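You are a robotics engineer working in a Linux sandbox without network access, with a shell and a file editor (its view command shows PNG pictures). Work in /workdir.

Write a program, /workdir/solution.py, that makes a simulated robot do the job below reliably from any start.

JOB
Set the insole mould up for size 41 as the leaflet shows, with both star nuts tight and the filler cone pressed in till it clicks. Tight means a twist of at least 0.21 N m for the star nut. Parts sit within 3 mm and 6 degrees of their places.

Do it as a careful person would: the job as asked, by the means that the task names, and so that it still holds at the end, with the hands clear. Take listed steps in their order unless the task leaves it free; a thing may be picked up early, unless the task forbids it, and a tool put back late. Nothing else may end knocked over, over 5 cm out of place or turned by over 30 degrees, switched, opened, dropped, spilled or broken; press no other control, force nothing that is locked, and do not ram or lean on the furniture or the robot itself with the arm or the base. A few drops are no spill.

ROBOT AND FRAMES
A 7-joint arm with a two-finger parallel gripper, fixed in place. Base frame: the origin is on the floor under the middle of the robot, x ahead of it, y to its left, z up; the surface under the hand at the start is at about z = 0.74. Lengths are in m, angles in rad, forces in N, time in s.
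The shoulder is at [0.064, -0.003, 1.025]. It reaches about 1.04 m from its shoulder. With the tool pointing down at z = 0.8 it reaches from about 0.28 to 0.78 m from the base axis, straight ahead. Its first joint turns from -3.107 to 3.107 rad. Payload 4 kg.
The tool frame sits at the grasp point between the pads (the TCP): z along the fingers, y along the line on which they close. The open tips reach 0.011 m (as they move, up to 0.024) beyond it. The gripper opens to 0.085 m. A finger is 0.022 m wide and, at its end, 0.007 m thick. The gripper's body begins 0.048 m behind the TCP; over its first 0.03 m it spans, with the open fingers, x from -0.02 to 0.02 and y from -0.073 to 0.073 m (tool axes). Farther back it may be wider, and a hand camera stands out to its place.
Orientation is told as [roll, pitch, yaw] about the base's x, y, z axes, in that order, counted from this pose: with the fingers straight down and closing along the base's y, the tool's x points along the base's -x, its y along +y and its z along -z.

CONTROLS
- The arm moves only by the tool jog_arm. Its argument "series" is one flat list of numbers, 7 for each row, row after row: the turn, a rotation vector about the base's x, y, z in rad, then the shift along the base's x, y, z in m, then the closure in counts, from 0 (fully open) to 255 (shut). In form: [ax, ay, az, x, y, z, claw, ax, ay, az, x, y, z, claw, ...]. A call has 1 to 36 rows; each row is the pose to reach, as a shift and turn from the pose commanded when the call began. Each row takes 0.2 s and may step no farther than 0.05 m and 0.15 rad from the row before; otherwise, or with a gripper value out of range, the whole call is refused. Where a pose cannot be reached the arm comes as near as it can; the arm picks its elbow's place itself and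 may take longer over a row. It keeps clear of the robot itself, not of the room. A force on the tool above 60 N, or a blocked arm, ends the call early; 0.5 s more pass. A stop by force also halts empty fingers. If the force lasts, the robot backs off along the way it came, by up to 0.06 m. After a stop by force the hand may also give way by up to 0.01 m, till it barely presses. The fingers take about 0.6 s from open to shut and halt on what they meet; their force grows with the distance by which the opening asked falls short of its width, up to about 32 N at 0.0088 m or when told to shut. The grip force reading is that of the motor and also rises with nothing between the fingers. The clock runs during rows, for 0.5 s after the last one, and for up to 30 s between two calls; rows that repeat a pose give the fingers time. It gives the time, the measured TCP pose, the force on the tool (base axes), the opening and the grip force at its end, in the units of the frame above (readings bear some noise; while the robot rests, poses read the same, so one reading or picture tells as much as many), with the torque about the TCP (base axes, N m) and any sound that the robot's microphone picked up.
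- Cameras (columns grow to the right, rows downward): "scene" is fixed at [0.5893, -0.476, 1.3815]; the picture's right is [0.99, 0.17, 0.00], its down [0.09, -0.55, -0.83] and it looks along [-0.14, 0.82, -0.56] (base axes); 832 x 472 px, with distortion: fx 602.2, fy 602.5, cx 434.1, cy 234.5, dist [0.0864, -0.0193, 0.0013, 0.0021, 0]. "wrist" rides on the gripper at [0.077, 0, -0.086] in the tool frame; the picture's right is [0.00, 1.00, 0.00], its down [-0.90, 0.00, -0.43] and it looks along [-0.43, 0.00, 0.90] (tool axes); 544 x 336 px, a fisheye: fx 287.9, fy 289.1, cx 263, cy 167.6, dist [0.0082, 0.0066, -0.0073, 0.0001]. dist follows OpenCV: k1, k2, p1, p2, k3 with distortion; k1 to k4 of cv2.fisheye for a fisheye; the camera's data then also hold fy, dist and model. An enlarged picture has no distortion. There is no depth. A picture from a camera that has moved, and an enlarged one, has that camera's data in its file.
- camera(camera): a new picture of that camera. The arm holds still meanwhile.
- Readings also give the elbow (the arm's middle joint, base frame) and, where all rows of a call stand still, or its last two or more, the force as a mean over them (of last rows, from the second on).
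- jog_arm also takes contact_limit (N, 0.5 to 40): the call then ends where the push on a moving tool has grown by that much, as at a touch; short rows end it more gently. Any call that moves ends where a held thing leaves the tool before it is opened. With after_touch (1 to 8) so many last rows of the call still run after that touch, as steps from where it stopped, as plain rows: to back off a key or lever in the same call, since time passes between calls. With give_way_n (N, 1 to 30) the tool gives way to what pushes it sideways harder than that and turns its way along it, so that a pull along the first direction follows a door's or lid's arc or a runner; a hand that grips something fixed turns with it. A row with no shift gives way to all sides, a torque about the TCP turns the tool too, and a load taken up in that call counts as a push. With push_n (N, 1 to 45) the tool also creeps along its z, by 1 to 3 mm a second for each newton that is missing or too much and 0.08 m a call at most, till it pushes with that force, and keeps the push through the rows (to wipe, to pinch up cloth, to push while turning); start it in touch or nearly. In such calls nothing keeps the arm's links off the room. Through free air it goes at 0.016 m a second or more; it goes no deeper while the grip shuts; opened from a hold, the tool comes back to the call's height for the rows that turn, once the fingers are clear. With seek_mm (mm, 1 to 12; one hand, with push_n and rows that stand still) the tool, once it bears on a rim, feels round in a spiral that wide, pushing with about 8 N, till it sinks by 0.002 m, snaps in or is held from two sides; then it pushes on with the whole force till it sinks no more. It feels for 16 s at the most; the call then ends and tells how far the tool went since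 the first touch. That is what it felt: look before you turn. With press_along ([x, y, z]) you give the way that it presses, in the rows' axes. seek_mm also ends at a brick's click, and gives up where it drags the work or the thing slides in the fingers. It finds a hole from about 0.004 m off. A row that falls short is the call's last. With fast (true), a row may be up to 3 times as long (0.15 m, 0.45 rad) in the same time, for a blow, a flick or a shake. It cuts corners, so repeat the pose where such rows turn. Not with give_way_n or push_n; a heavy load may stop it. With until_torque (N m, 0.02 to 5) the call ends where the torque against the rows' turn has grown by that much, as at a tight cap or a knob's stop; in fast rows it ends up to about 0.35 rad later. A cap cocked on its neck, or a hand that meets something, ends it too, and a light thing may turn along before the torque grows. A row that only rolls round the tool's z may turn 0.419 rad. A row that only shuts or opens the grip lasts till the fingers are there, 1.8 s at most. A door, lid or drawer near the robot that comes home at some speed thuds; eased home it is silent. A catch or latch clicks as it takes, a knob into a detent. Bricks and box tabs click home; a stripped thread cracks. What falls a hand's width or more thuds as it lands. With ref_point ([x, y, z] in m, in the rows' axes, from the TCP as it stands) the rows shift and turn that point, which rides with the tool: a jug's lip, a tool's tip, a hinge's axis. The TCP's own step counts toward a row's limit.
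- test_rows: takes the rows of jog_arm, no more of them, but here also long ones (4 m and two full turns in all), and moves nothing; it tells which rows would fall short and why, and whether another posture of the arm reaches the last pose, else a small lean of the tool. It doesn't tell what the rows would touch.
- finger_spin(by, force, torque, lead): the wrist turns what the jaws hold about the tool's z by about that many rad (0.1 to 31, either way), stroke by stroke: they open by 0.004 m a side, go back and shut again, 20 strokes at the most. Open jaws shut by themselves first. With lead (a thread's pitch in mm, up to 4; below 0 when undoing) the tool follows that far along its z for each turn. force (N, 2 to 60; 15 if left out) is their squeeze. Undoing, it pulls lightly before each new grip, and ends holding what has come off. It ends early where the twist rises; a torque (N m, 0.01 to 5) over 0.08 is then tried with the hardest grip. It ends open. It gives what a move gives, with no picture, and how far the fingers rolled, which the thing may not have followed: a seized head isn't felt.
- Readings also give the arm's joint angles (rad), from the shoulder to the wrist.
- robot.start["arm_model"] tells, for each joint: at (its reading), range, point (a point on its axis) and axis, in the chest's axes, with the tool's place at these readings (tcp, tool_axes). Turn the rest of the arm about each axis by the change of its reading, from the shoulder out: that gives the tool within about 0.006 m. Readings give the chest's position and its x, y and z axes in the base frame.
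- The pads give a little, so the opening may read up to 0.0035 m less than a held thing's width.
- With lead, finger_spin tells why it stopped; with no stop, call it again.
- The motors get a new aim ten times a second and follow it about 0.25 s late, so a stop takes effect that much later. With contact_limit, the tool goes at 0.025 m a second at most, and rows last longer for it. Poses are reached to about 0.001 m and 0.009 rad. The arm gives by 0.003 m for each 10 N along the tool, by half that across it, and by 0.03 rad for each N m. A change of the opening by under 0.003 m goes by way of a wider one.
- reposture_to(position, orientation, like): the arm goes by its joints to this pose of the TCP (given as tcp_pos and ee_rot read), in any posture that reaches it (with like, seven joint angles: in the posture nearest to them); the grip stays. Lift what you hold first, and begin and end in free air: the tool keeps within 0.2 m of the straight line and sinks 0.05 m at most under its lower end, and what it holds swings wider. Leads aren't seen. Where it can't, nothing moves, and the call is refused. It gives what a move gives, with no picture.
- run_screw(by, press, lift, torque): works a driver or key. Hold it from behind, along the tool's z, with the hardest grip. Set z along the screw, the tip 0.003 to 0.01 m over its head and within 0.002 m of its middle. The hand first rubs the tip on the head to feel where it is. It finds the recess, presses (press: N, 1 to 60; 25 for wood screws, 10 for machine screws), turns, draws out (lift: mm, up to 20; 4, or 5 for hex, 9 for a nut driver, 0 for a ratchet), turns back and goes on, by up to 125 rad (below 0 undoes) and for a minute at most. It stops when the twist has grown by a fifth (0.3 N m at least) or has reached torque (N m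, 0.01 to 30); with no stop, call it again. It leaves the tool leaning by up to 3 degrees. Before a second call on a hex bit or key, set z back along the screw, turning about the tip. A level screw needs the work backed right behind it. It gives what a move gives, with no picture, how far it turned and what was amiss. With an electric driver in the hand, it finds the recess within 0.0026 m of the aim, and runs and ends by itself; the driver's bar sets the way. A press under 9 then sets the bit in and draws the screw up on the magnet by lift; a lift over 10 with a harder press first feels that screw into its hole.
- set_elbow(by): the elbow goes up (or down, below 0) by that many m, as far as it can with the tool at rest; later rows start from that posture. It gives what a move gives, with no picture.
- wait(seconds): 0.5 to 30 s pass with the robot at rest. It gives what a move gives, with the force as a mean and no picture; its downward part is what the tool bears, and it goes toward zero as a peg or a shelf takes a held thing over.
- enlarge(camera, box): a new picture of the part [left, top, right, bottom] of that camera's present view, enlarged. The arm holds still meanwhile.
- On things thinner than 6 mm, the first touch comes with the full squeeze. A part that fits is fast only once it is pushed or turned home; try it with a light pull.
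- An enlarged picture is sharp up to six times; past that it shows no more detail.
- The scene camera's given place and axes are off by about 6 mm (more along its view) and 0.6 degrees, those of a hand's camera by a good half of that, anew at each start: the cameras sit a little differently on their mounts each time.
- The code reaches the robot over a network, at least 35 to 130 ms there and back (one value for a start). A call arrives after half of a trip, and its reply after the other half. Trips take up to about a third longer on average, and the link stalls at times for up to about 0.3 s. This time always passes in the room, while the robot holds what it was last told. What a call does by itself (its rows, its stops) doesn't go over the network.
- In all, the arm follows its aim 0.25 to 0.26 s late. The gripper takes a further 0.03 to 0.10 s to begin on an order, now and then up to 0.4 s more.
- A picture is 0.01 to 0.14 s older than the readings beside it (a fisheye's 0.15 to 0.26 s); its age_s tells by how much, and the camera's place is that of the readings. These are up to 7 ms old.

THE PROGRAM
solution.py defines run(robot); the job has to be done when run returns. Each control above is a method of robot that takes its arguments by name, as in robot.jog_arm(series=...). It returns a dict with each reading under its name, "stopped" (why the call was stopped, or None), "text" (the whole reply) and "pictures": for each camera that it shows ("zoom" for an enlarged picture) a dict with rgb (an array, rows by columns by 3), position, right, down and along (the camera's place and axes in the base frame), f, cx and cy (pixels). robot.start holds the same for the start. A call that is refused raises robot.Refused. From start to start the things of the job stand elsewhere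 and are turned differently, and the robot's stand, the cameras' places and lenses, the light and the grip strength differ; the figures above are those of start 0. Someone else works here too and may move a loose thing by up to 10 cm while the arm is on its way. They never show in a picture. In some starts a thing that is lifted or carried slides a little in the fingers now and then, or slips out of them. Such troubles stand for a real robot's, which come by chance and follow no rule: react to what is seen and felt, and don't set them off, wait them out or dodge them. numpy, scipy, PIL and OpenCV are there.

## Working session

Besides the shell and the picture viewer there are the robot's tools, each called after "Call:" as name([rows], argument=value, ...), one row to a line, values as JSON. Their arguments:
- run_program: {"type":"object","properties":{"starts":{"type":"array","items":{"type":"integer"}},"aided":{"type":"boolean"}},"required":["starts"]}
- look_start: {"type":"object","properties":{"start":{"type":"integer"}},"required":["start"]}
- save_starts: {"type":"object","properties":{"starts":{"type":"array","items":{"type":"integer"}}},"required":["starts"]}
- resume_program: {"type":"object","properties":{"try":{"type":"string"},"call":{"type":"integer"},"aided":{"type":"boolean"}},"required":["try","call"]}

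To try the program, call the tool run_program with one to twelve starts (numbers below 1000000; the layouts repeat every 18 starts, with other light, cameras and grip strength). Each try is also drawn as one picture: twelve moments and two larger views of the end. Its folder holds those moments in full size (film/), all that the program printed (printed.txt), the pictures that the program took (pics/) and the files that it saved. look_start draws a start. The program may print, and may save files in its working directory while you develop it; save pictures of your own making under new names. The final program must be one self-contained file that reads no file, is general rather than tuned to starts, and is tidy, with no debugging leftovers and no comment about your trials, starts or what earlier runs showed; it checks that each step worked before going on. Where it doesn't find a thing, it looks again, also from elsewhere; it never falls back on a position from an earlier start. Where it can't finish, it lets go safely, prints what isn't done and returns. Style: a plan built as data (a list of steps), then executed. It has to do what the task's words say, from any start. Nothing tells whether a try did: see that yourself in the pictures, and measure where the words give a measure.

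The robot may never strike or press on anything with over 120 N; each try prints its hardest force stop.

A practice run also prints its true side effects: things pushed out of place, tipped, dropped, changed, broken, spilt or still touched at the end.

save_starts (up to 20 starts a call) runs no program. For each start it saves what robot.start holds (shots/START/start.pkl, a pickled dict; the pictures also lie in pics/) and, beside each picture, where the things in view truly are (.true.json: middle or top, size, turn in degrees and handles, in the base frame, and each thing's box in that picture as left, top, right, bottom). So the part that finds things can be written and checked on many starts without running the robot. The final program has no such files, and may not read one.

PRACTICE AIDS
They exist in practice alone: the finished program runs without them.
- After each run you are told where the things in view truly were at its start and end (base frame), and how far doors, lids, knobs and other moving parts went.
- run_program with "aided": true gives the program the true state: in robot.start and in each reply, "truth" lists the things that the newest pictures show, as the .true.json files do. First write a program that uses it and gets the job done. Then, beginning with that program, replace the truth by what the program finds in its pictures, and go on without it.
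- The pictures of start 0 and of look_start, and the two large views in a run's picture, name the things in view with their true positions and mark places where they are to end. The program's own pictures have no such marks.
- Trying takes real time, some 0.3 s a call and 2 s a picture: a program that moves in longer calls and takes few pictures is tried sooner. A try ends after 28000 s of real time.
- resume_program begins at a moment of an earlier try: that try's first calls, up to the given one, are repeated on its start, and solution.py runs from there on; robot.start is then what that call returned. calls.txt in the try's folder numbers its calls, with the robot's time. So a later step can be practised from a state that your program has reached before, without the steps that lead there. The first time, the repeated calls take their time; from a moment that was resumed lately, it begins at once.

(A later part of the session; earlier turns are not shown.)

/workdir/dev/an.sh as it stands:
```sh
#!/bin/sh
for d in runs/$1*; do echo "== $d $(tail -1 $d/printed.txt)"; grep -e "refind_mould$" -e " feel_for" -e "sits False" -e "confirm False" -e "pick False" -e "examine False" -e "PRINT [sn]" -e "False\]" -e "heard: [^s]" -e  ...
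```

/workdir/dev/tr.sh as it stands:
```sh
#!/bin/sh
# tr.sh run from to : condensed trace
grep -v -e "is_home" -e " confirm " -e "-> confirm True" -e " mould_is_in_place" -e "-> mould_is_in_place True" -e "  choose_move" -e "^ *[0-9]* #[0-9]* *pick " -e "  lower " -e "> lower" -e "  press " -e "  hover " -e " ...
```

View /workdir/dev/v/a.png

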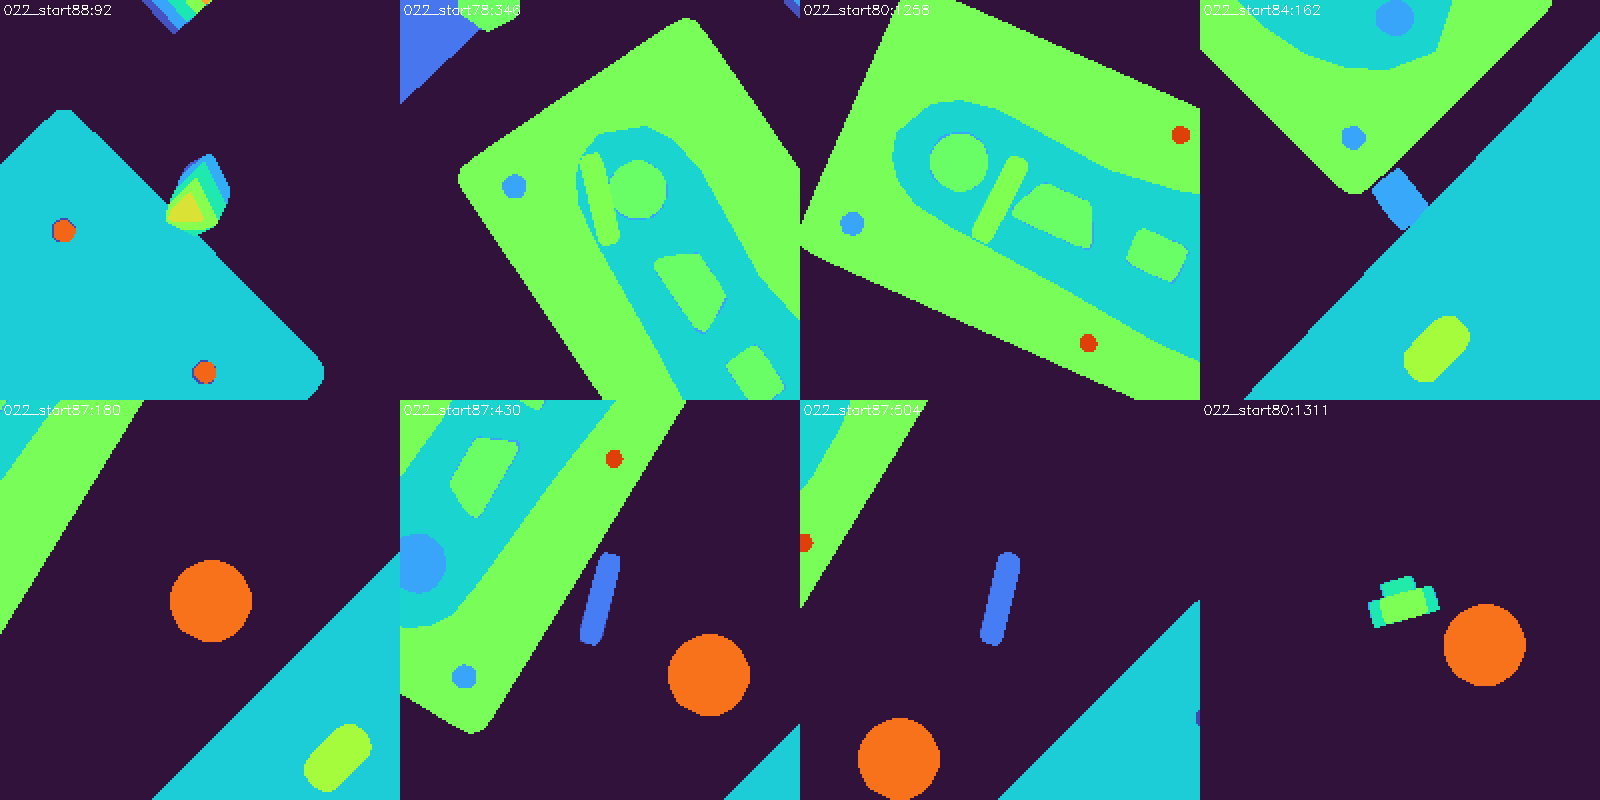

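```bash
cd /workdir && for s in 72 73 74 75 77 78 80 84 88; do echo "== $s"; dev/tr.sh 022_start$s 0 2000 | awk '/place guide pin/{on=1} /place clear|check /{on=0} on' | grep -e "choose_move" -e PRINT -e "-> insert" -e "pick False" -e "confirm False" -e "sits False" | sed 's/-> //; s/choose_move .Move//; s/ goal.*t\([0-9]*\).*)) / t\1 /; s/PRINT setback: //; s/(.*t.*)$//; s/the guide pin//; s/^[0-9]* #/#/' | head -24 | tr '\n' ';' | cut -c1-900; echo; done; dev/tr.sh 022_start75 0 2000 | awk '/place clear/{on=1} on' | head -32
```

```text
== 72
#267 (c0.35 w10 lean>0 t0 True];#279  left the fingers;#297 (c0.42 w10 lean>5 t0 True];#311  left the fingers;#320 (c4.29 w10 lean>5 t90 False];#330  left the fingers;#347 (c4.30 w10 lean>5 t90 False];#350 pick False;#362 (c4.57 w10 lean>5 t90 False];#385 (c4.53 w10 lean>3 t90 False];#410 (c4.29 w10 lean>5 t90 False];#439 (c2.81 w10 lean>57 t0 True];#456 insert ;#459 (c0.39 w10 lean>5 t0 True];#477 insert ;

== 73
#265 (c0.35 w10 lean>0 t0 True];#276  left the fingers;#289 (c1.02 w12 lean>0 t94 False];#302  left the fingers;#304 (c0.35 w10 lean>0 t0 True];#328 insert ;#354 (c4.29 w10 lean>5 t90 False];#379 (c4.29 w10 lean>5 t90 False];#401 (c4.29 w10 lean>5 t90 False];#435 (c4.29 w10 lean>5 t90 False];#460 (c4.44 w10 lean>5 t90 False];#488 (c4.29 w10 lean>5 t90 False];#520 (c4.29 w10 lean>5 t90 False];#545 (c4.29 w10 lean>5 t90 False];#563  does not come to sit in its place;#570 (c4.29 w10 lean>5 t90 False];#596 (c4.29 w10 lean>5 t90 False];#608  left the fingers;#617 (c4.29 w10 lean>5 t90 False];#641 (c4.29 w10 lean>5 t90 False];#666 (c4.29 w10 lean>5 t90 False];#691 (c4.29 w10 lean>5 t90 False];#716 (c1.09 w12 lean>0 t91 False];#750 (c4.29 w10 lean>5 t90 False];

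== 74
#226 (c0.39 w10 lean>5 t0 True];#240  left the fingers;#298 (c0.35 w10 lean>0 t0 True];#310  left the fingers;#324 (c0.51 w10 lean>10 t0 True];#335  left the fingers;#379 (c0.35 w10 lean>0 t0 True];#398 insert ;

== 75
#333 (c0.39 w10 lean>5 t0 True];#343 the arm was stopped on its way;#365 (c0.39 w10 lean>5 t0 True];#376  left the fingers;#385 (c4.29 w10 lean>5 t90 False];#406 (c0.40 w10 lean>5 t0 True];#421 insert ;#431 (c4.29 w10 lean>5 t90 False];#454 (c4.29 w10 lean>5 t90 False];#483 (c4.29 w10 lean>5 t90 False];#508 (c4.29 w10 lean>5 t90 False];#531 (c4.29 w10 lean>5 t90 False];#557 (c4.29 w10 lean>5 t90 False];#587 (c4.29 w10 lean>5 t90 False];#609 (c2.91 w10 lean>53 t0 True];#624 insert ;

== 77
#277 (c0.35 w10 lean>0 t0 True];#290  left the fingers;#318 (c0.35 w10 lean>0 t0 True];#339 insert ;#342 (c0.36 w10 lean>0 t0 True];#356  left the fingers;#430 (c0.35 w10 lean>0 t0 True];#444  left the fingers;#565 (c2.51 w10 lean>45 t180 True];#570 the hand met something on its way;#679 (c2.63 w20 lean>0 t31 False];#682 pick False;#780 (c0.35 w10 lean>0 t0 True];#800 insert ;

== 78
#297 (c0.35 w10 lean>0 t0 True];#307  left the fingers;#316 (c0.35 w10 lean>0 t0 True];#329  left the fingers;#346 there is no way to grip ;#352 there is no way to grip ;#358 there is no way to grip ;#364 there is no way to grip ;#370 there is no way to grip ;#376 there is no way to grip ;#382 (c2.32 w10 lean>0 t83 False];#393 pick False;#400 there is no way to grip ;#400 PRINT step FAILED;#400 (c0.35 w10 lean>0 t0 True];#422 insert ;#432 there is no way to grip ;#438 there is no way to grip ;#444 there is no way to grip ;#450 there is no way to grip ;#456 there is no way to grip ;#462 there is no way to grip ;#468 there is no way to grip ;#474 there is no way to grip ;

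== 80
#238 (c0.35 w10 lean>0 t0 True];#250  left the fingers;#282 there is no way to grip ;#288 there is no way to grip ;#307 there is no way to grip ;#313 there is no way to grip ;#319 there is no way to grip ;#325 there is no way to grip ;#331 there is no way to grip ;#337 there is no way to grip ;#337 PRINT step FAILED;#337 (c0.39 w10 lean>5 t0 True];#350  left the fingers;#368 (c4.14 w10 lean>5 t90 False];#395 (c4.25 w10 lean>4 t90 False];#432 (c4.29 w10 lean>5 t90 False];#456 (c4.38 w10 lean>6 t90 False];#486 (c4.58 w10 lean>2 t90 False];#516 (c4.40 w10 lean>7 t90 False];#540 (c4.29 w10 lean>5 t90 False];#562 (c4.43 w10 lean>6 t90 False];#579  does not come to sit in its place;#587 (c4.29 w10 lean>5 t90 False];#611 (c4.51 w10 lean>3 t90 False];

== 84
#309 (c0.35 w10 lean>0 t0 True];#323  left the fingers;#341 (c0.35 w10 lean>0 t0 True];#354  left the fingers;#363 (c4.29 w10 lean>5 t90 False];#399 (c4.29 w10 lean>5 t90 False];#528 (c4.29 w10 lean>5 t90 False];#561 (c4.29 w10 lean>5 t90 False];#587 (c4.29 w10 lean>5 t90 False];#611 (c4.48 w10 lean>9 t90 False];#729 (c2.53 w10 lean>45 t0 True];#734 pick False;#743 (c4.29 w10 lean>5 t90 False];#764  does not come to sit in its place;#881 (c4.29 w10 lean>5 t90 False];#965 (c4.29 w10 lean>5 t90 False];#1001 (c4.29 w10 lean>5 t90 False];#1052 (c4.29 w10 lean>5 t90 False];#1107 (c1.06 w10 lean>0 t89 False];#1161 (c4.46 w10 lean>7 t90 False];#1211 (c4.52 w10 lean>5 t90 False];#1236 (c4.59 w10 lean>6 t90 False];#1253  does not come to sit in its place;#1280 (c4.29 w10 lean>5 t90 False];

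== 88
#439 (c0.35 w10 lean>0 t0 True];#451  left the fingers;#461 (c0.35 w10 lean>0 t0 True];#472  left the fingers;#503 (c0.35 w10 lean>0 t0 True];#522 insert ;#525 (c0.39 w10 lean>5 t0 True];#542 insert ;

#641 place clear plate
#641 -> choose_move [Move(c0.57 w16 lean>15 goal(443.2 536.0 789.0 y137.0 t0.0)) True]
#654 * jog_arm {} None heard: thud [393.1 601. 979.5] F [-0.4, 0.6, 0.4] w65.0
#655 INJECTED DROP 27 35
#655 PRINT setback: the clear plate left the fingers
#657 place clear plate
#660 recognise clear plate 1 q0.27 (361.9 580.5 789.0 y113.5 t0.0) err[ 7.9 -29.5 -20. ] y106 t17
#664 recognise clear plate 1 q0.18 (215.7 411.9 789.0 y135.2 t0.0) err[-138.3 -198.1 -20. ] y106 t17
#666 recognise clear plate 1 q0.19 (244.6 648.6 789.0 y-126.5 t0.0) err[-109.4 38.6 -20. ] y106 t17
#668 recognise clear plate 1 q0.38 (351.0 609.7 790.0 y106.3 t0.0) err[ -3. -0.3 -19. ] y106 t17
#672 recognise clear plate 3 q0.27 (351.8 609.9 794.9 y-73.5 t2.1) err[ -2.2 -0.1 -14.1] y106 t17
#685 recognise clear plate 1 q0.18 (910.7 291.6 778.0 y133.3 t0.0) err[ 556.7 -318.4 -31. ] y106 t17
#687 recognise clear plate 1 q0.14 (400.6 8.2 760.0 y-42.4 t0.0) err[ 46.6 -601.8 -49. ] y106 t17
#689 recognise clear plate 1 q0.19 (869.6 332.4 778.0 y132.6 t0.0) err[ 515.6 -277.6 -31. ] y106 t17
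#691 recognise clear plate 1 q0.33 (447.1 538.6 789.0 y-44.7 t0.0) err[ 93.1 -71.4 -20. ] y106 t17
#695 recognise clear plate 3 q0.30 (459.7 525.7 768.4 y137.1 t5.5) err[105.7 -84.3 -40.6] y106 t17
#697 recognise clear plate 1 q0.18 (376.8 677.5 783.0 y43.6 t0.0) err[ 22.8 67.5 -26. ] y106 t17
#699 recognise clear plate 1 q0.26 (356.5 630.0 769.0 y107.4 t0.0) err[ 2.5 20. -40. ] y106 t17
#701 recognise clear plate 1 q0.27 (348.3 633.8 789.0 y-74.7 t0.0) err[ -5.7 23.8 -20. ] y106 t17
#703 recognise clear plate 1 q0.23 (355.6 533.6 769.0 y-44.7 t0.0) err[ 1.6 -76.4 -40. ] y106 t17
#705 recognise clear plate 1 q0.37 (440.9 533.5 790.0 y137.0 t0.0) err[ 86.9 -76.5 -19. ] y106 t17
#709 recognise clear plate 3 q0.31 (442.0 533.9 793.4 y-43.1 t0.5) err[ 88. -76.1 -15.6] y106 t17
#709 PRINT setback: the clear plate is not in sight
#709 place clear plate
#711 recognise clear plate 1 q0.27 (362.1 608.1 760.0 y107.0 t0.0) err[ 8.1 -1.9 -49. ] y106 t17
#715 recognise clear plate 1 q0.19 (328.2 551.3 789.0 y138.6 t0.0) err[-25.8 -58.7 -20. ] y106 t17
#717 recognise clear plate 1 q0.30 (359.7 610.6 766.0 y-73.5 t0.0) err[ 5.7 0.6 -43. ] y106 t17
#729 recognise clear plate 1 q0.19 (921.2 287.4 760.0 y136.6 t0.0) err[ 567.2 -322.6 -49. ] y106 t17
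#731 recognise clear plate 1 q0.20 (871.3 334.0 765.0 y133.5 t0.0) err[ 517.3 -276. -44. ] y106 t17
#732 * jog_arm {} None out of reach, approached as far as the arm can: row 33 (row 33: the arm would meet the robot's body; short by 0.009 m and 0.017 rad) [-52.6 263.7 9
#732 PRINT setback: the arm was stopped on its way
#732 place clear plate
```

```bash
cd /workdir; ls; wc -l src/*; cat src/10_geometry.py src/20_things.py
```

```text
dev
pics
runs
shots
solution.py
src
src_018
src_020
src_021
start0
  152 src/10_geometry.py
  255 src/20_things.py
  214 src/30_arm.py
  195 src/40_camera.py
  139 src/50_vision.py
   72 src/60_bench.py
  270 src/70_world.py
   60 src/75_pilot.py
  241 src/80_finder.py
  298 src/85_worker.py
   51 src/90_plan.py
 1947 total
"""Set the insole mould up for size 41, in the order of the leaflet.

The hand camera surveys the bench and is calibrated on the mould. Each part is
then found, gripped, measured in the fingers, put in by feel and checked.
Lengths are in m, angles in rad; poses are 4 x 4 matrices in the base frame.
"""
import contextlib
import itertools
import re
from dataclasses import dataclass, field
from functools import cached_property, lru_cache

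import cv2
import numpy as np
from scipy import ndimage
from scipy.spatial.transform import Rotation

MM = 0.001
DEG = np.pi / 180
BENCH_Z = 0.74
X, Y, Z = np.eye(3)


class Setback(Exception):
    """A step went wrong in a way that a new attempt may put right."""


# ---------------------------------------------------------------- geometry

def turn(vector):
    return cv2.Rodrigues(np.array(vector, float))[0]


def rotvec(matrix):
    return Rotation.from_matrix(matrix[:3, :3]).as_rotvec()


def pose(position=(0, 0, 0), rotation=None):
    result = np.eye(4)
    result[:3, 3] = position
    if rotation is not None:
        result[:3, :3] = rotation
    return result


def flat_pose(x, y, z, yaw=0.0):
    return pose((x, y, z), turn(Z * yaw))


def inverse(frame):
    return pose(-frame[:3, 3] @ frame[:3, :3], frame[:3, :3].T)


def carry(frame, points):
    return np.asarray(points) @ frame[:3, :3].T + frame[:3, 3]


def shifted(frame, shift):
    return pose(frame[:3, 3] + shift, frame[:3, :3])


def unit(vector):
    return vector / (np.linalg.norm(vector, axis=-1, keepdims=True) + 1e-12)


def length(vector):
    return float(np.linalg.norm(vector))


def angle_between(a, b):
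    return float(np.arccos(np.clip(unit(a) @ unit(b), -1, 1)))


def cross(a, b):
    return np.array([a[1] * b[2] - a[2] * b[1], a[2] * b[0] - a[0] * b[2], a[0] * b[1] - a[1] * b[0]])


def angle_about(a, b, axis):
    """The signed angle from a to b, both square to the axis."""
    return float(np.arctan2(cross(a, b) @ axis, a @ b))


def turn_onto(a, b):
    """The shortest rotation that takes direction a to direction b."""
    axis = cross(a, b)
    return turn((unit(axis) if length(axis) > 1e-9 else Y) * angle_between(a, b))


def ramp(value, low, high):
    """0 at low, 1 at high and level beyond them."""
    return np.clip((value - low) / (high - low), 0, 1)


def heading(vector):
    return float(np.arctan2(vector[1], vector[0]))


def level(angle):
    return np.array([np.cos(angle), np.sin(angle), 0.0])


def outline(corners, radius, step=2 * MM):
    """Points and outward normals round a point, a convex quadrangle or a fine polygon, grown by radius."""
    corners = np.array(corners, float)
    if len(corners) == 1:
        count = max(24, 12 * round(np.pi * radius / step / 6))
        angles = np.arange(count) * 2 * np.pi / count
        normals = np.c_[np.cos(angles), np.sin(angles)]
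        return corners + radius * normals, normals
    if len(corners) > 4:
        normals = unit(np.roll(corners, -1, 0) - np.roll(corners, 1, 0))[:, ::-1] * (1, -1)
        return corners + radius * normals, normals
    points, normals = [], []
    for a, b, c in zip(corners, np.roll(corners, -1, 0), np.roll(corners, -2, 0)):
        first, second = heading(b - a) - np.pi / 2, heading(c - b) - np.pi / 2
        count = max(1, round(length(b - a) / step))
        for share in (np.arange(count) + 0.5) / count:
            normals.append(level(first)[:2])
            points.append(a + (b - a) * share + radius * normals[-1])
        sweep = (second - first) % (2 * np.pi)
        count = max(2, round(sweep * radius / step))
        for share in (np.arange(count) + 0.5) / count:
            normals.append(level(first + sweep * share)[:2])
            points.append(b + radius * normals[-1])
    return np.array(points), np.array(normals)


def rectangle(long, wide, radius, x=0.0, y=0.0):
    """Corners and radius of a rounded rectangle, as outline takes them."""
    a, b = long / 2 - radius, wide / 2 - radius
    return [(x - a, y - b), (x + a, y - b), (x + a, y + b), (x - a, y + b)], radius


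def circle(radius, x=0.0, y=0.0):
    return [(x, y)], radius


def at_height(points, z):
    return np.c_[points, np.full(len(points), z)]


def depth_inside(points, polygon):
    """Distance of points from the edge of a polygon, above 0 inside it."""
    edges = np.roll(polygon, -1, 0) - polygon
    offsets = points[:, None] - polygon
    along = np.clip((offsets * edges).sum(2) / (edges ** 2).sum(1), 0, 1)
    distance = np.linalg.norm(offsets - along[..., None] * edges, axis=2).min(1)
    below, share = offsets[..., 1] < 0, offsets[..., 1] / (edges[:, 1] + 1e-12)
    crossings = ((below != np.roll(below, -1, 1)) & (offsets[..., 0] < share * edges[:, 0])).sum(1)
    return np.where(crossings % 2 == 1, distance, -distance)


# ---------------------------------------------------------------- shapes

CREASE, BORDER, DARK_INSIDE, LIGHT_INSIDE = range(4)


class Solid:
    """A plan outline swept along z. In mm: its corners, and pairs of z and the outline's growth there."""

    def __init__(self, corners, profile):
        self.corners, self.profile = np.array(corners, float) * MM, np.array(profile, float) * MM
        widest = self.profile[:, 1].max()
        self.step = max(2 * MM, length(np.ptp(self.corners, axis=0)) / 40)
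        rim, normals = outline(self.corners, widest, self.step)
        self.rings = np.array([at_height(rim + (grow - widest) * normals, z) for z, grow in self.profile])
        self.outward = at_height(normals, 0)
        self.sides = np.array([unit(at_height(normals * rise, -flare)) for rise, flare in np.diff(self.profile, axis=0)])

    def between(self, low, high, span):
        count = max(1, round(span / self.step))
        return [low + (high - low) * (k + 0.5) / count for k in range(count)]

    @cached_property
    def skin(self):
        bands = [self.between(low, high, length(high[0] - low[0])) for low, high in zip(self.rings, self.rings[1:])]
        return np.vstack([*self.rings, *itertools.chain(*bands)])

    def distance(self, points):
        if len(self.corners) == 1:
            plan = np.hypot(*(points[:, :2] - self.corners[0]).T)
        else:
            plan = -depth_inside(points[:, :2], self.corners)
        z = points[:, 2]
        side = plan - np.interp(z, *self.profile.T)
        cap = np.maximum(self.profile[0, 0] - z, z - self.profile[-1, 0])
        return np.hypot(np.maximum(side, 0), np.maximum(cap, 0)) + np.minimum(np.maximum(side, cap), 0)

    def edges(self, eye):
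        """The edges that face the eye, in runs of points, tangents, outward directions and a role."""
        caps = np.tile(Z, (len(self.outward), 1))
        faces = np.array([-caps, *self.sides, caps])
        seen = (faces * (eye - self.rings[[0, *range(len(self.rings))]])).sum(2) > 0
        along = np.cross(Z, self.outward)
        for k, ring in enumerate(self.rings):
            border = seen[k] != seen[k + 1]
            yield ring[border], along[border], (faces[k] + faces[k + 1])[border], BORDER
            if k in (0, len(self.rings) - 1):
                crease = seen[k] & seen[k + 1]
                yield ring[crease], along[crease], self.outward[crease], CREASE
        for low, high, side, facing in zip(self.rings, self.rings[1:], self.sides, seen[1:]):
            for k in np.flatnonzero(facing != np.roll(facing, -1)):
                pair = [k, (k + 1) % len(facing)]
                k = pair[np.abs((side[pair] * unit(eye - low[pair])).sum(1)).argmin()]
                points = np.array(self.between(low[k], high[k], length(cross(high[k] - low[k], unit(eye - low[k])))))
                yield points, np.tile(high[k] - low[k], (len(points), 1)), np.tile(side[k], (len(points), 1)), BORDER


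def prism(shape, low, high, bevel=0.0):
    corners, radius = shape
    walls = [(low + bevel, radius), (high - bevel, radius)]
    return Solid(corners, [(low, radius - bevel), *walls, (high, radius - bevel)] if bevel else walls)


def core(shape):
    return prism(shape, -7, 7, bevel=0.35)


class Mark:
    """A flat outline seen from above, in mm. With half, only its near (1) or far (-1) half shows."""

    def __init__(self, shape, z, role=CREASE, half=0):
        corners, radius = np.array(shape[0], float) * MM, shape[1] * MM
        points, normals = outline(corners, radius, max(2 * MM, length(np.ptp(corners, axis=0)) / 40))
        self.points, self.outward = at_height(points, z * MM), at_height(normals, 0)
        self.role, self.half = role, half

    def edges(self, eye):
        sight = unit(eye - self.points)
        shown = (sight[:, 2] > 0.3) & (self.half * (sight * self.outward).sum(1) >= -0.03)
        yield self.points[shown], np.cross(Z, self.outward[shown]), self.outward[shown], self.role


@dataclass(eq=False)
class Kind:
    """What one sort of thing is like; the fields from colour on are for loose parts."""
    name: str
    solids: list
    marks: list = field(default_factory=list)
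    hollow: Solid = None
    holes: list = field(default_factory=list)  # round or square ones in its top, each a shape and its floor (mm)
    outlined: int = 1  # how many of the solids show their edges, besides the marks
    colour: object = None
    rests: tuple = ()  # ways to lie: what points down, and after how many degrees it looks alike
    grips: tuple = ()  # lines along which the fingers may close on the first solid
    period: int = 15  # degrees after which it fits its seat again
    two_sided: bool = False
    steady: float = 0  # how far it may lean when let go and still come to stand
    sign: tuple = None  # what shows its way round: a tone, spots that are low in it, their size and depth

    @cached_property
    def skin(self):
        return np.vstack([solid.skin for solid in self.solids])

    @cached_property
    def radius(self):
        return np.linalg.norm(self.skin, axis=1).max()

    @cached_property
    def symmetries(self):
        """The turns that leave the part as good as it was."""
        flips = [np.eye(3), turn(Y * np.pi)][:1 + self.two_sided]
        return [pose(rotation=turn(Z * yaw * DEG) @ flip) for yaw in range(0, 360, self.period) for flip in flips]

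    def height(self, rotation):
        """How far the origin is above the lowest point."""
        return -(self.skin @ rotation[2, :3]).min()

    def distance(self, points):
        distance = np.min([solid.distance(points) for solid in self.solids], axis=0)
        return np.maximum(distance, -self.hollow.distance(points)) if self.hollow else distance

    def edges(self, frame, eye):
        """Points on the visible edges, unit steps across them as the eye sees it, and their roles."""
        local = carry(inverse(frame), eye)
        runs = [run for piece in self.solids[:self.outlined] for run in piece.edges(local)]
        runs += [run for mark in self.marks for run in mark.edges(local)]
        points, along, outward = (np.vstack([run[k] for run in runs]) for k in range(3))
        roles = np.concatenate([np.full(len(run[0]), run[3]) for run in runs])
        sight = unit(local - points)
        across = unit(np.cross(along, sight))
        across *= np.sign((across * outward).sum(1, keepdims=True) + 1e-9)
        rays = (points[:, None] + sight[:, None] * np.array([4, 9, 15, 22, 30, 40])[:, None] * MM).reshape(-1, 3)
        shown = np.ones(len(points), bool)
        for solid in self.solids[:self.outlined]:
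            shown &= solid.distance(rays).reshape(len(points), -1).min(1) > -0.8 * MM
        return carry(frame, points[shown]), across[shown] @ frame[:3, :3].T, roles[shown]


@dataclass(eq=False)
class Thing:
    kind: Kind
    frame: np.ndarray
    seen: bool = False  # whether a close look found it there and the hand has not been at it since
    seat: np.ndarray = None  # its pose in the mould's frame, once it is in place
    misses: tuple = ()  # how the tool was turned at each attempt that failed to take it

    @property
    def position(self):
        return self.frame[:3, 3]

    @property
    def skin(self):
        return carry(self.frame, self.kind.skin)

    def distance(self, points):
        return self.kind.distance(carry(inverse(self.frame), points))


# ---------------------------------------------------------------- colours

def vivid(hue, spread, least):
    """A test for a colour: hue and spread in degrees, and the least saturation."""
    def likeness(tones):
        along = tones[..., 0] * np.cos(hue * DEG) + tones[..., 1] * np.sin(hue * DEG)
        aside = np.abs(tones[..., 1] * np.cos(hue * DEG) - tones[..., 0] * np.sin(hue * DEG))
        return ramp(along, 0.7 * least, 1.2 * least) * ramp(np.arctan2(aside, along), 1.3 * spread * DEG, 0.7 * spread * DEG)
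    return likeness


def neutral(darkest, lightest):
    """A test for grey between two brightnesses, counted from the bench's."""
    def likeness(tones):
        return (ramp(np.hypot(tones[..., 0], tones[..., 1]), 0.17, 0.08)
                * ramp(tones[..., 2], darkest - 0.1, darkest + 0.1) * ramp(tones[..., 2], lightest + 0.1, lightest - 0.1))
    return likeness


REDNESS, BLUENESS, BRIGHTNESS = range(3)
BENCH_CAST = (-0.205, -0.16)
BENCH_GREEN = vivid(-142, 30, 0.13)
WOOD = vivid(-60, 16, 0.2)
PALE = neutral(0.1, 9)
DARK_GREY = neutral(-9, -0.02)
BLACK = neutral(-9, -0.22)
STEEL = neutral(-9, 9)


def not_green(tones):
    return ramp(tones[..., 0], -0.15, -0.07)


# ---------------------------------------------------------------- the mould and its parts (mm)

POCKET_FLOOR, CAVITY_FLOOR, MOULD_TOP, PLATE_TOP, STUD_TOP = 14, 19, 29, 39, 54
BOARD_HOLE_DEPTH = 13
STUDS = [(0, -57), (0, 57)]
PIN_HOLES = [(-132, -50), (132, -50)]
FILLER_HOLE = (82, -3)
HEEL_AT, ARCH_AT, PLUG_AT, BALL_AT, TOE_AT = (-96, 0), (-40, -3.6), (14, -3), (59, 1), (104, 7)
ARCH_CORNERS = np.array([(-18, -7.35), (18, -7.35), (10.9, 7.35), (-10.9, 7.35)])
CAVITY = [(-131, 0), (-127, -13), (-120, -22), (-108, -29), (-88, -32), (-25, -37), (30, -43.5), (60, -43.5),
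          (85, -38), (105, -28), (120, -15), (131, 10), (119, 33), (103, 41), (85, 45), (56, 46), (12, 32),
          (-26, 27), (-88, 32), (-108, 29), (-121, 21)]
POCKETS = [circle(14.5, *HEEL_AT), (ARCH_CORNERS + ARCH_AT, 3.65), rectangle(27, 19, 2.5, *PLUG_AT),
           rectangle(21, 37, 9, *BALL_AT), circle(9, *TOE_AT)]
PLATE_HOLES = ([circle(5.1, *spot) for spot in STUDS] + [circle(5.5, *spot) for spot in PIN_HOLES]
               + [circle(6.1, *FILLER_HOLE)])
STAR = [(14.6 + 1.7 * np.cos(6 * angle)) * level(angle)[:2] for angle in np.arange(0, 360, 7.5) * DEG]
ROUND = tuple(level(angle * DEG) for angle in range(0, 180, 15))

MOULD = Kind("mould", [prism(rectangle(310, 144, 8), 0, MOULD_TOP)]
             + [prism(circle(4, *spot), MOULD_TOP, STUD_TOP) for spot in STUDS],
             marks=[Mark(rectangle(310, 144, 8), MOULD_TOP - 0.5)]
             + [Mark(shape, CAVITY_FLOOR, DARK_INSIDE) for shape in POCKETS]
             + [Mark(circle(5.6, *spot), MOULD_TOP, DARK_INSIDE) for spot in PIN_HOLES],
             hollow=Solid(CAVITY, [(CAVITY_FLOOR, -3), (CAVITY_FLOOR + 3, -1), (200, -1)]),
             holes=[(shape, POCKET_FLOOR) for shape in POCKETS + [circle(5.6, *spot) for spot in PIN_HOLES]], outlined=0)
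PARTS_BOARD = Kind("parts board", [prism(rectangle(190, 290, 8), 0, 18)],
                   holes=[(circle(5.6, x, y), 18 - BOARD_HOLE_DEPTH) for x in (-50, 50) for y in (-100, 100)])
LID_BOARD = Kind("lid board", [prism(rectangle(240, 310, 8), 0, 9)]
                 + [prism(rectangle(90, 12, 1, -42, y), 9, 23) for y in (-112, 112)],
                 marks=[Mark(rectangle(90, 12, 1, -42, y), 23) for y in (-112, 112)])
LEAFLET = Kind("leaflet", [prism(rectangle(420, 300, 1), -4, 0)])
LEAFLET_STANCE = pose((0, 0, 0), turn(X * 62 * DEG)) @ pose((0, 150 * MM, 0))
FIXTURES = (LEAFLET, MOULD, PARTS_BOARD, LID_BOARD)

HEEL = Kind("heel core", [core(circle(14))], colour=vivid(-5, 20, 0.5),
            rests=((-Z, 0), (X, 180)), grips=(*ROUND, Z), two_sided=True, steady=40 * DEG)
ARCH = Kind("arch core", [core((ARCH_CORNERS, 3.15))], colour=vivid(140, 22, 0.35),
            rests=((-Z, 360), (-Y, 180), (Y, 180)), grips=(X, Y, Z, level(25.8 * DEG), level(-25.8 * DEG)),
            period=360, two_sided=True, steady=40 * DEG)
PLUG = Kind("size plug 41", [core(rectangle(26, 18, 2))], colour=vivid(-82, 14, 0.3),
            rests=((-Z, 180), (Y, 180), (X, 180)), grips=(X, Y, Z), period=360, steady=30 * DEG,
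            sign=(BRIGHTNESS, [(-2.4, 0, 7), (-7.5, -2.5, 7), (8, -5.3, 7), (5.2, 0, 7)], 2.4, 0.5))
SPARE_PLUG = Kind("size plug 43", PLUG.solids, rests=((-Z, 180),))
BALL = Kind("ball core", [core(rectangle(20, 36, 8.5))], colour=vivid(-150, 18, 0.55),
            rests=((-Z, 180), (X, 180)), grips=(X, Y, Z), period=180, two_sided=True, steady=35 * DEG)
TOE = Kind("toe core", [core(circle(8.5))], colour=vivid(54, 22, 0.45),
           rests=((-Z, 0), (X, 180)), grips=(*ROUND, Z), two_sided=True, steady=30 * DEG)
PIN = Kind("guide pin", [Solid([(0, 0)], [(-22.5, 3.5), (-20, 5), (20, 5), (22.5, 3.5)])],
           rests=((-Z, 0), (X, 180)), grips=ROUND, two_sided=True)
PLATE = Kind("clear plate", [prism(rectangle(60, 15.8, 3), -10, 18.5), prism(rectangle(290, 136, 7), -20, -10)],
             marks=[Mark(shape, z, LIGHT_INSIDE, half) for shape in PLATE_HOLES for z, half in ((-10, 1), (-20, -1))]
             + [Mark(rectangle(290, 136, 7), -10)], holes=[(PLATE_HOLES[-1], -20)],
             colour=BLACK, rests=((-Z, 180),), grips=(X, Y), period=360,
             sign=(BLUENESS, [(*spot, -14) for spot in (*PIN_HOLES, FILLER_HOLE)], 10, 0.08))
NUT = Kind("star nut", [prism((STAR, 0), -2.3, 9.5, bevel=0.2), prism(circle(8), -9.5, -2.3)],
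           marks=[Mark(circle(4.8), 9.5, DARK_INSIDE)], outlined=2, colour=DARK_GREY,
           rests=((-Z, 60), (Z, 60), (Y, 360)), grips=tuple(level(angle * DEG) for angle in (30, 90, 150)),
           period=60, steady=20 * DEG)
CONE = Kind("filler cone", [Solid([(0, 0)], [(-24.5, 5.9), (-15.6, 5.9), (-15.5, 11), (-1.5, 11), (14.5, 19.9), (24.5, 19.9)])],
            marks=[Mark(circle(17.9), 24.5)], colour=vivid(-52, 16, 0.62),
            rests=((-Z, 0), (Z, 0), (unit(np.array([0.966, 0, -0.26])), 360)), grips=ROUND)
BOARD_PLACES = ((PIN, (-50, 100)), (PIN, (50, 100)), (SPARE_PLUG, (0, -105)))
```

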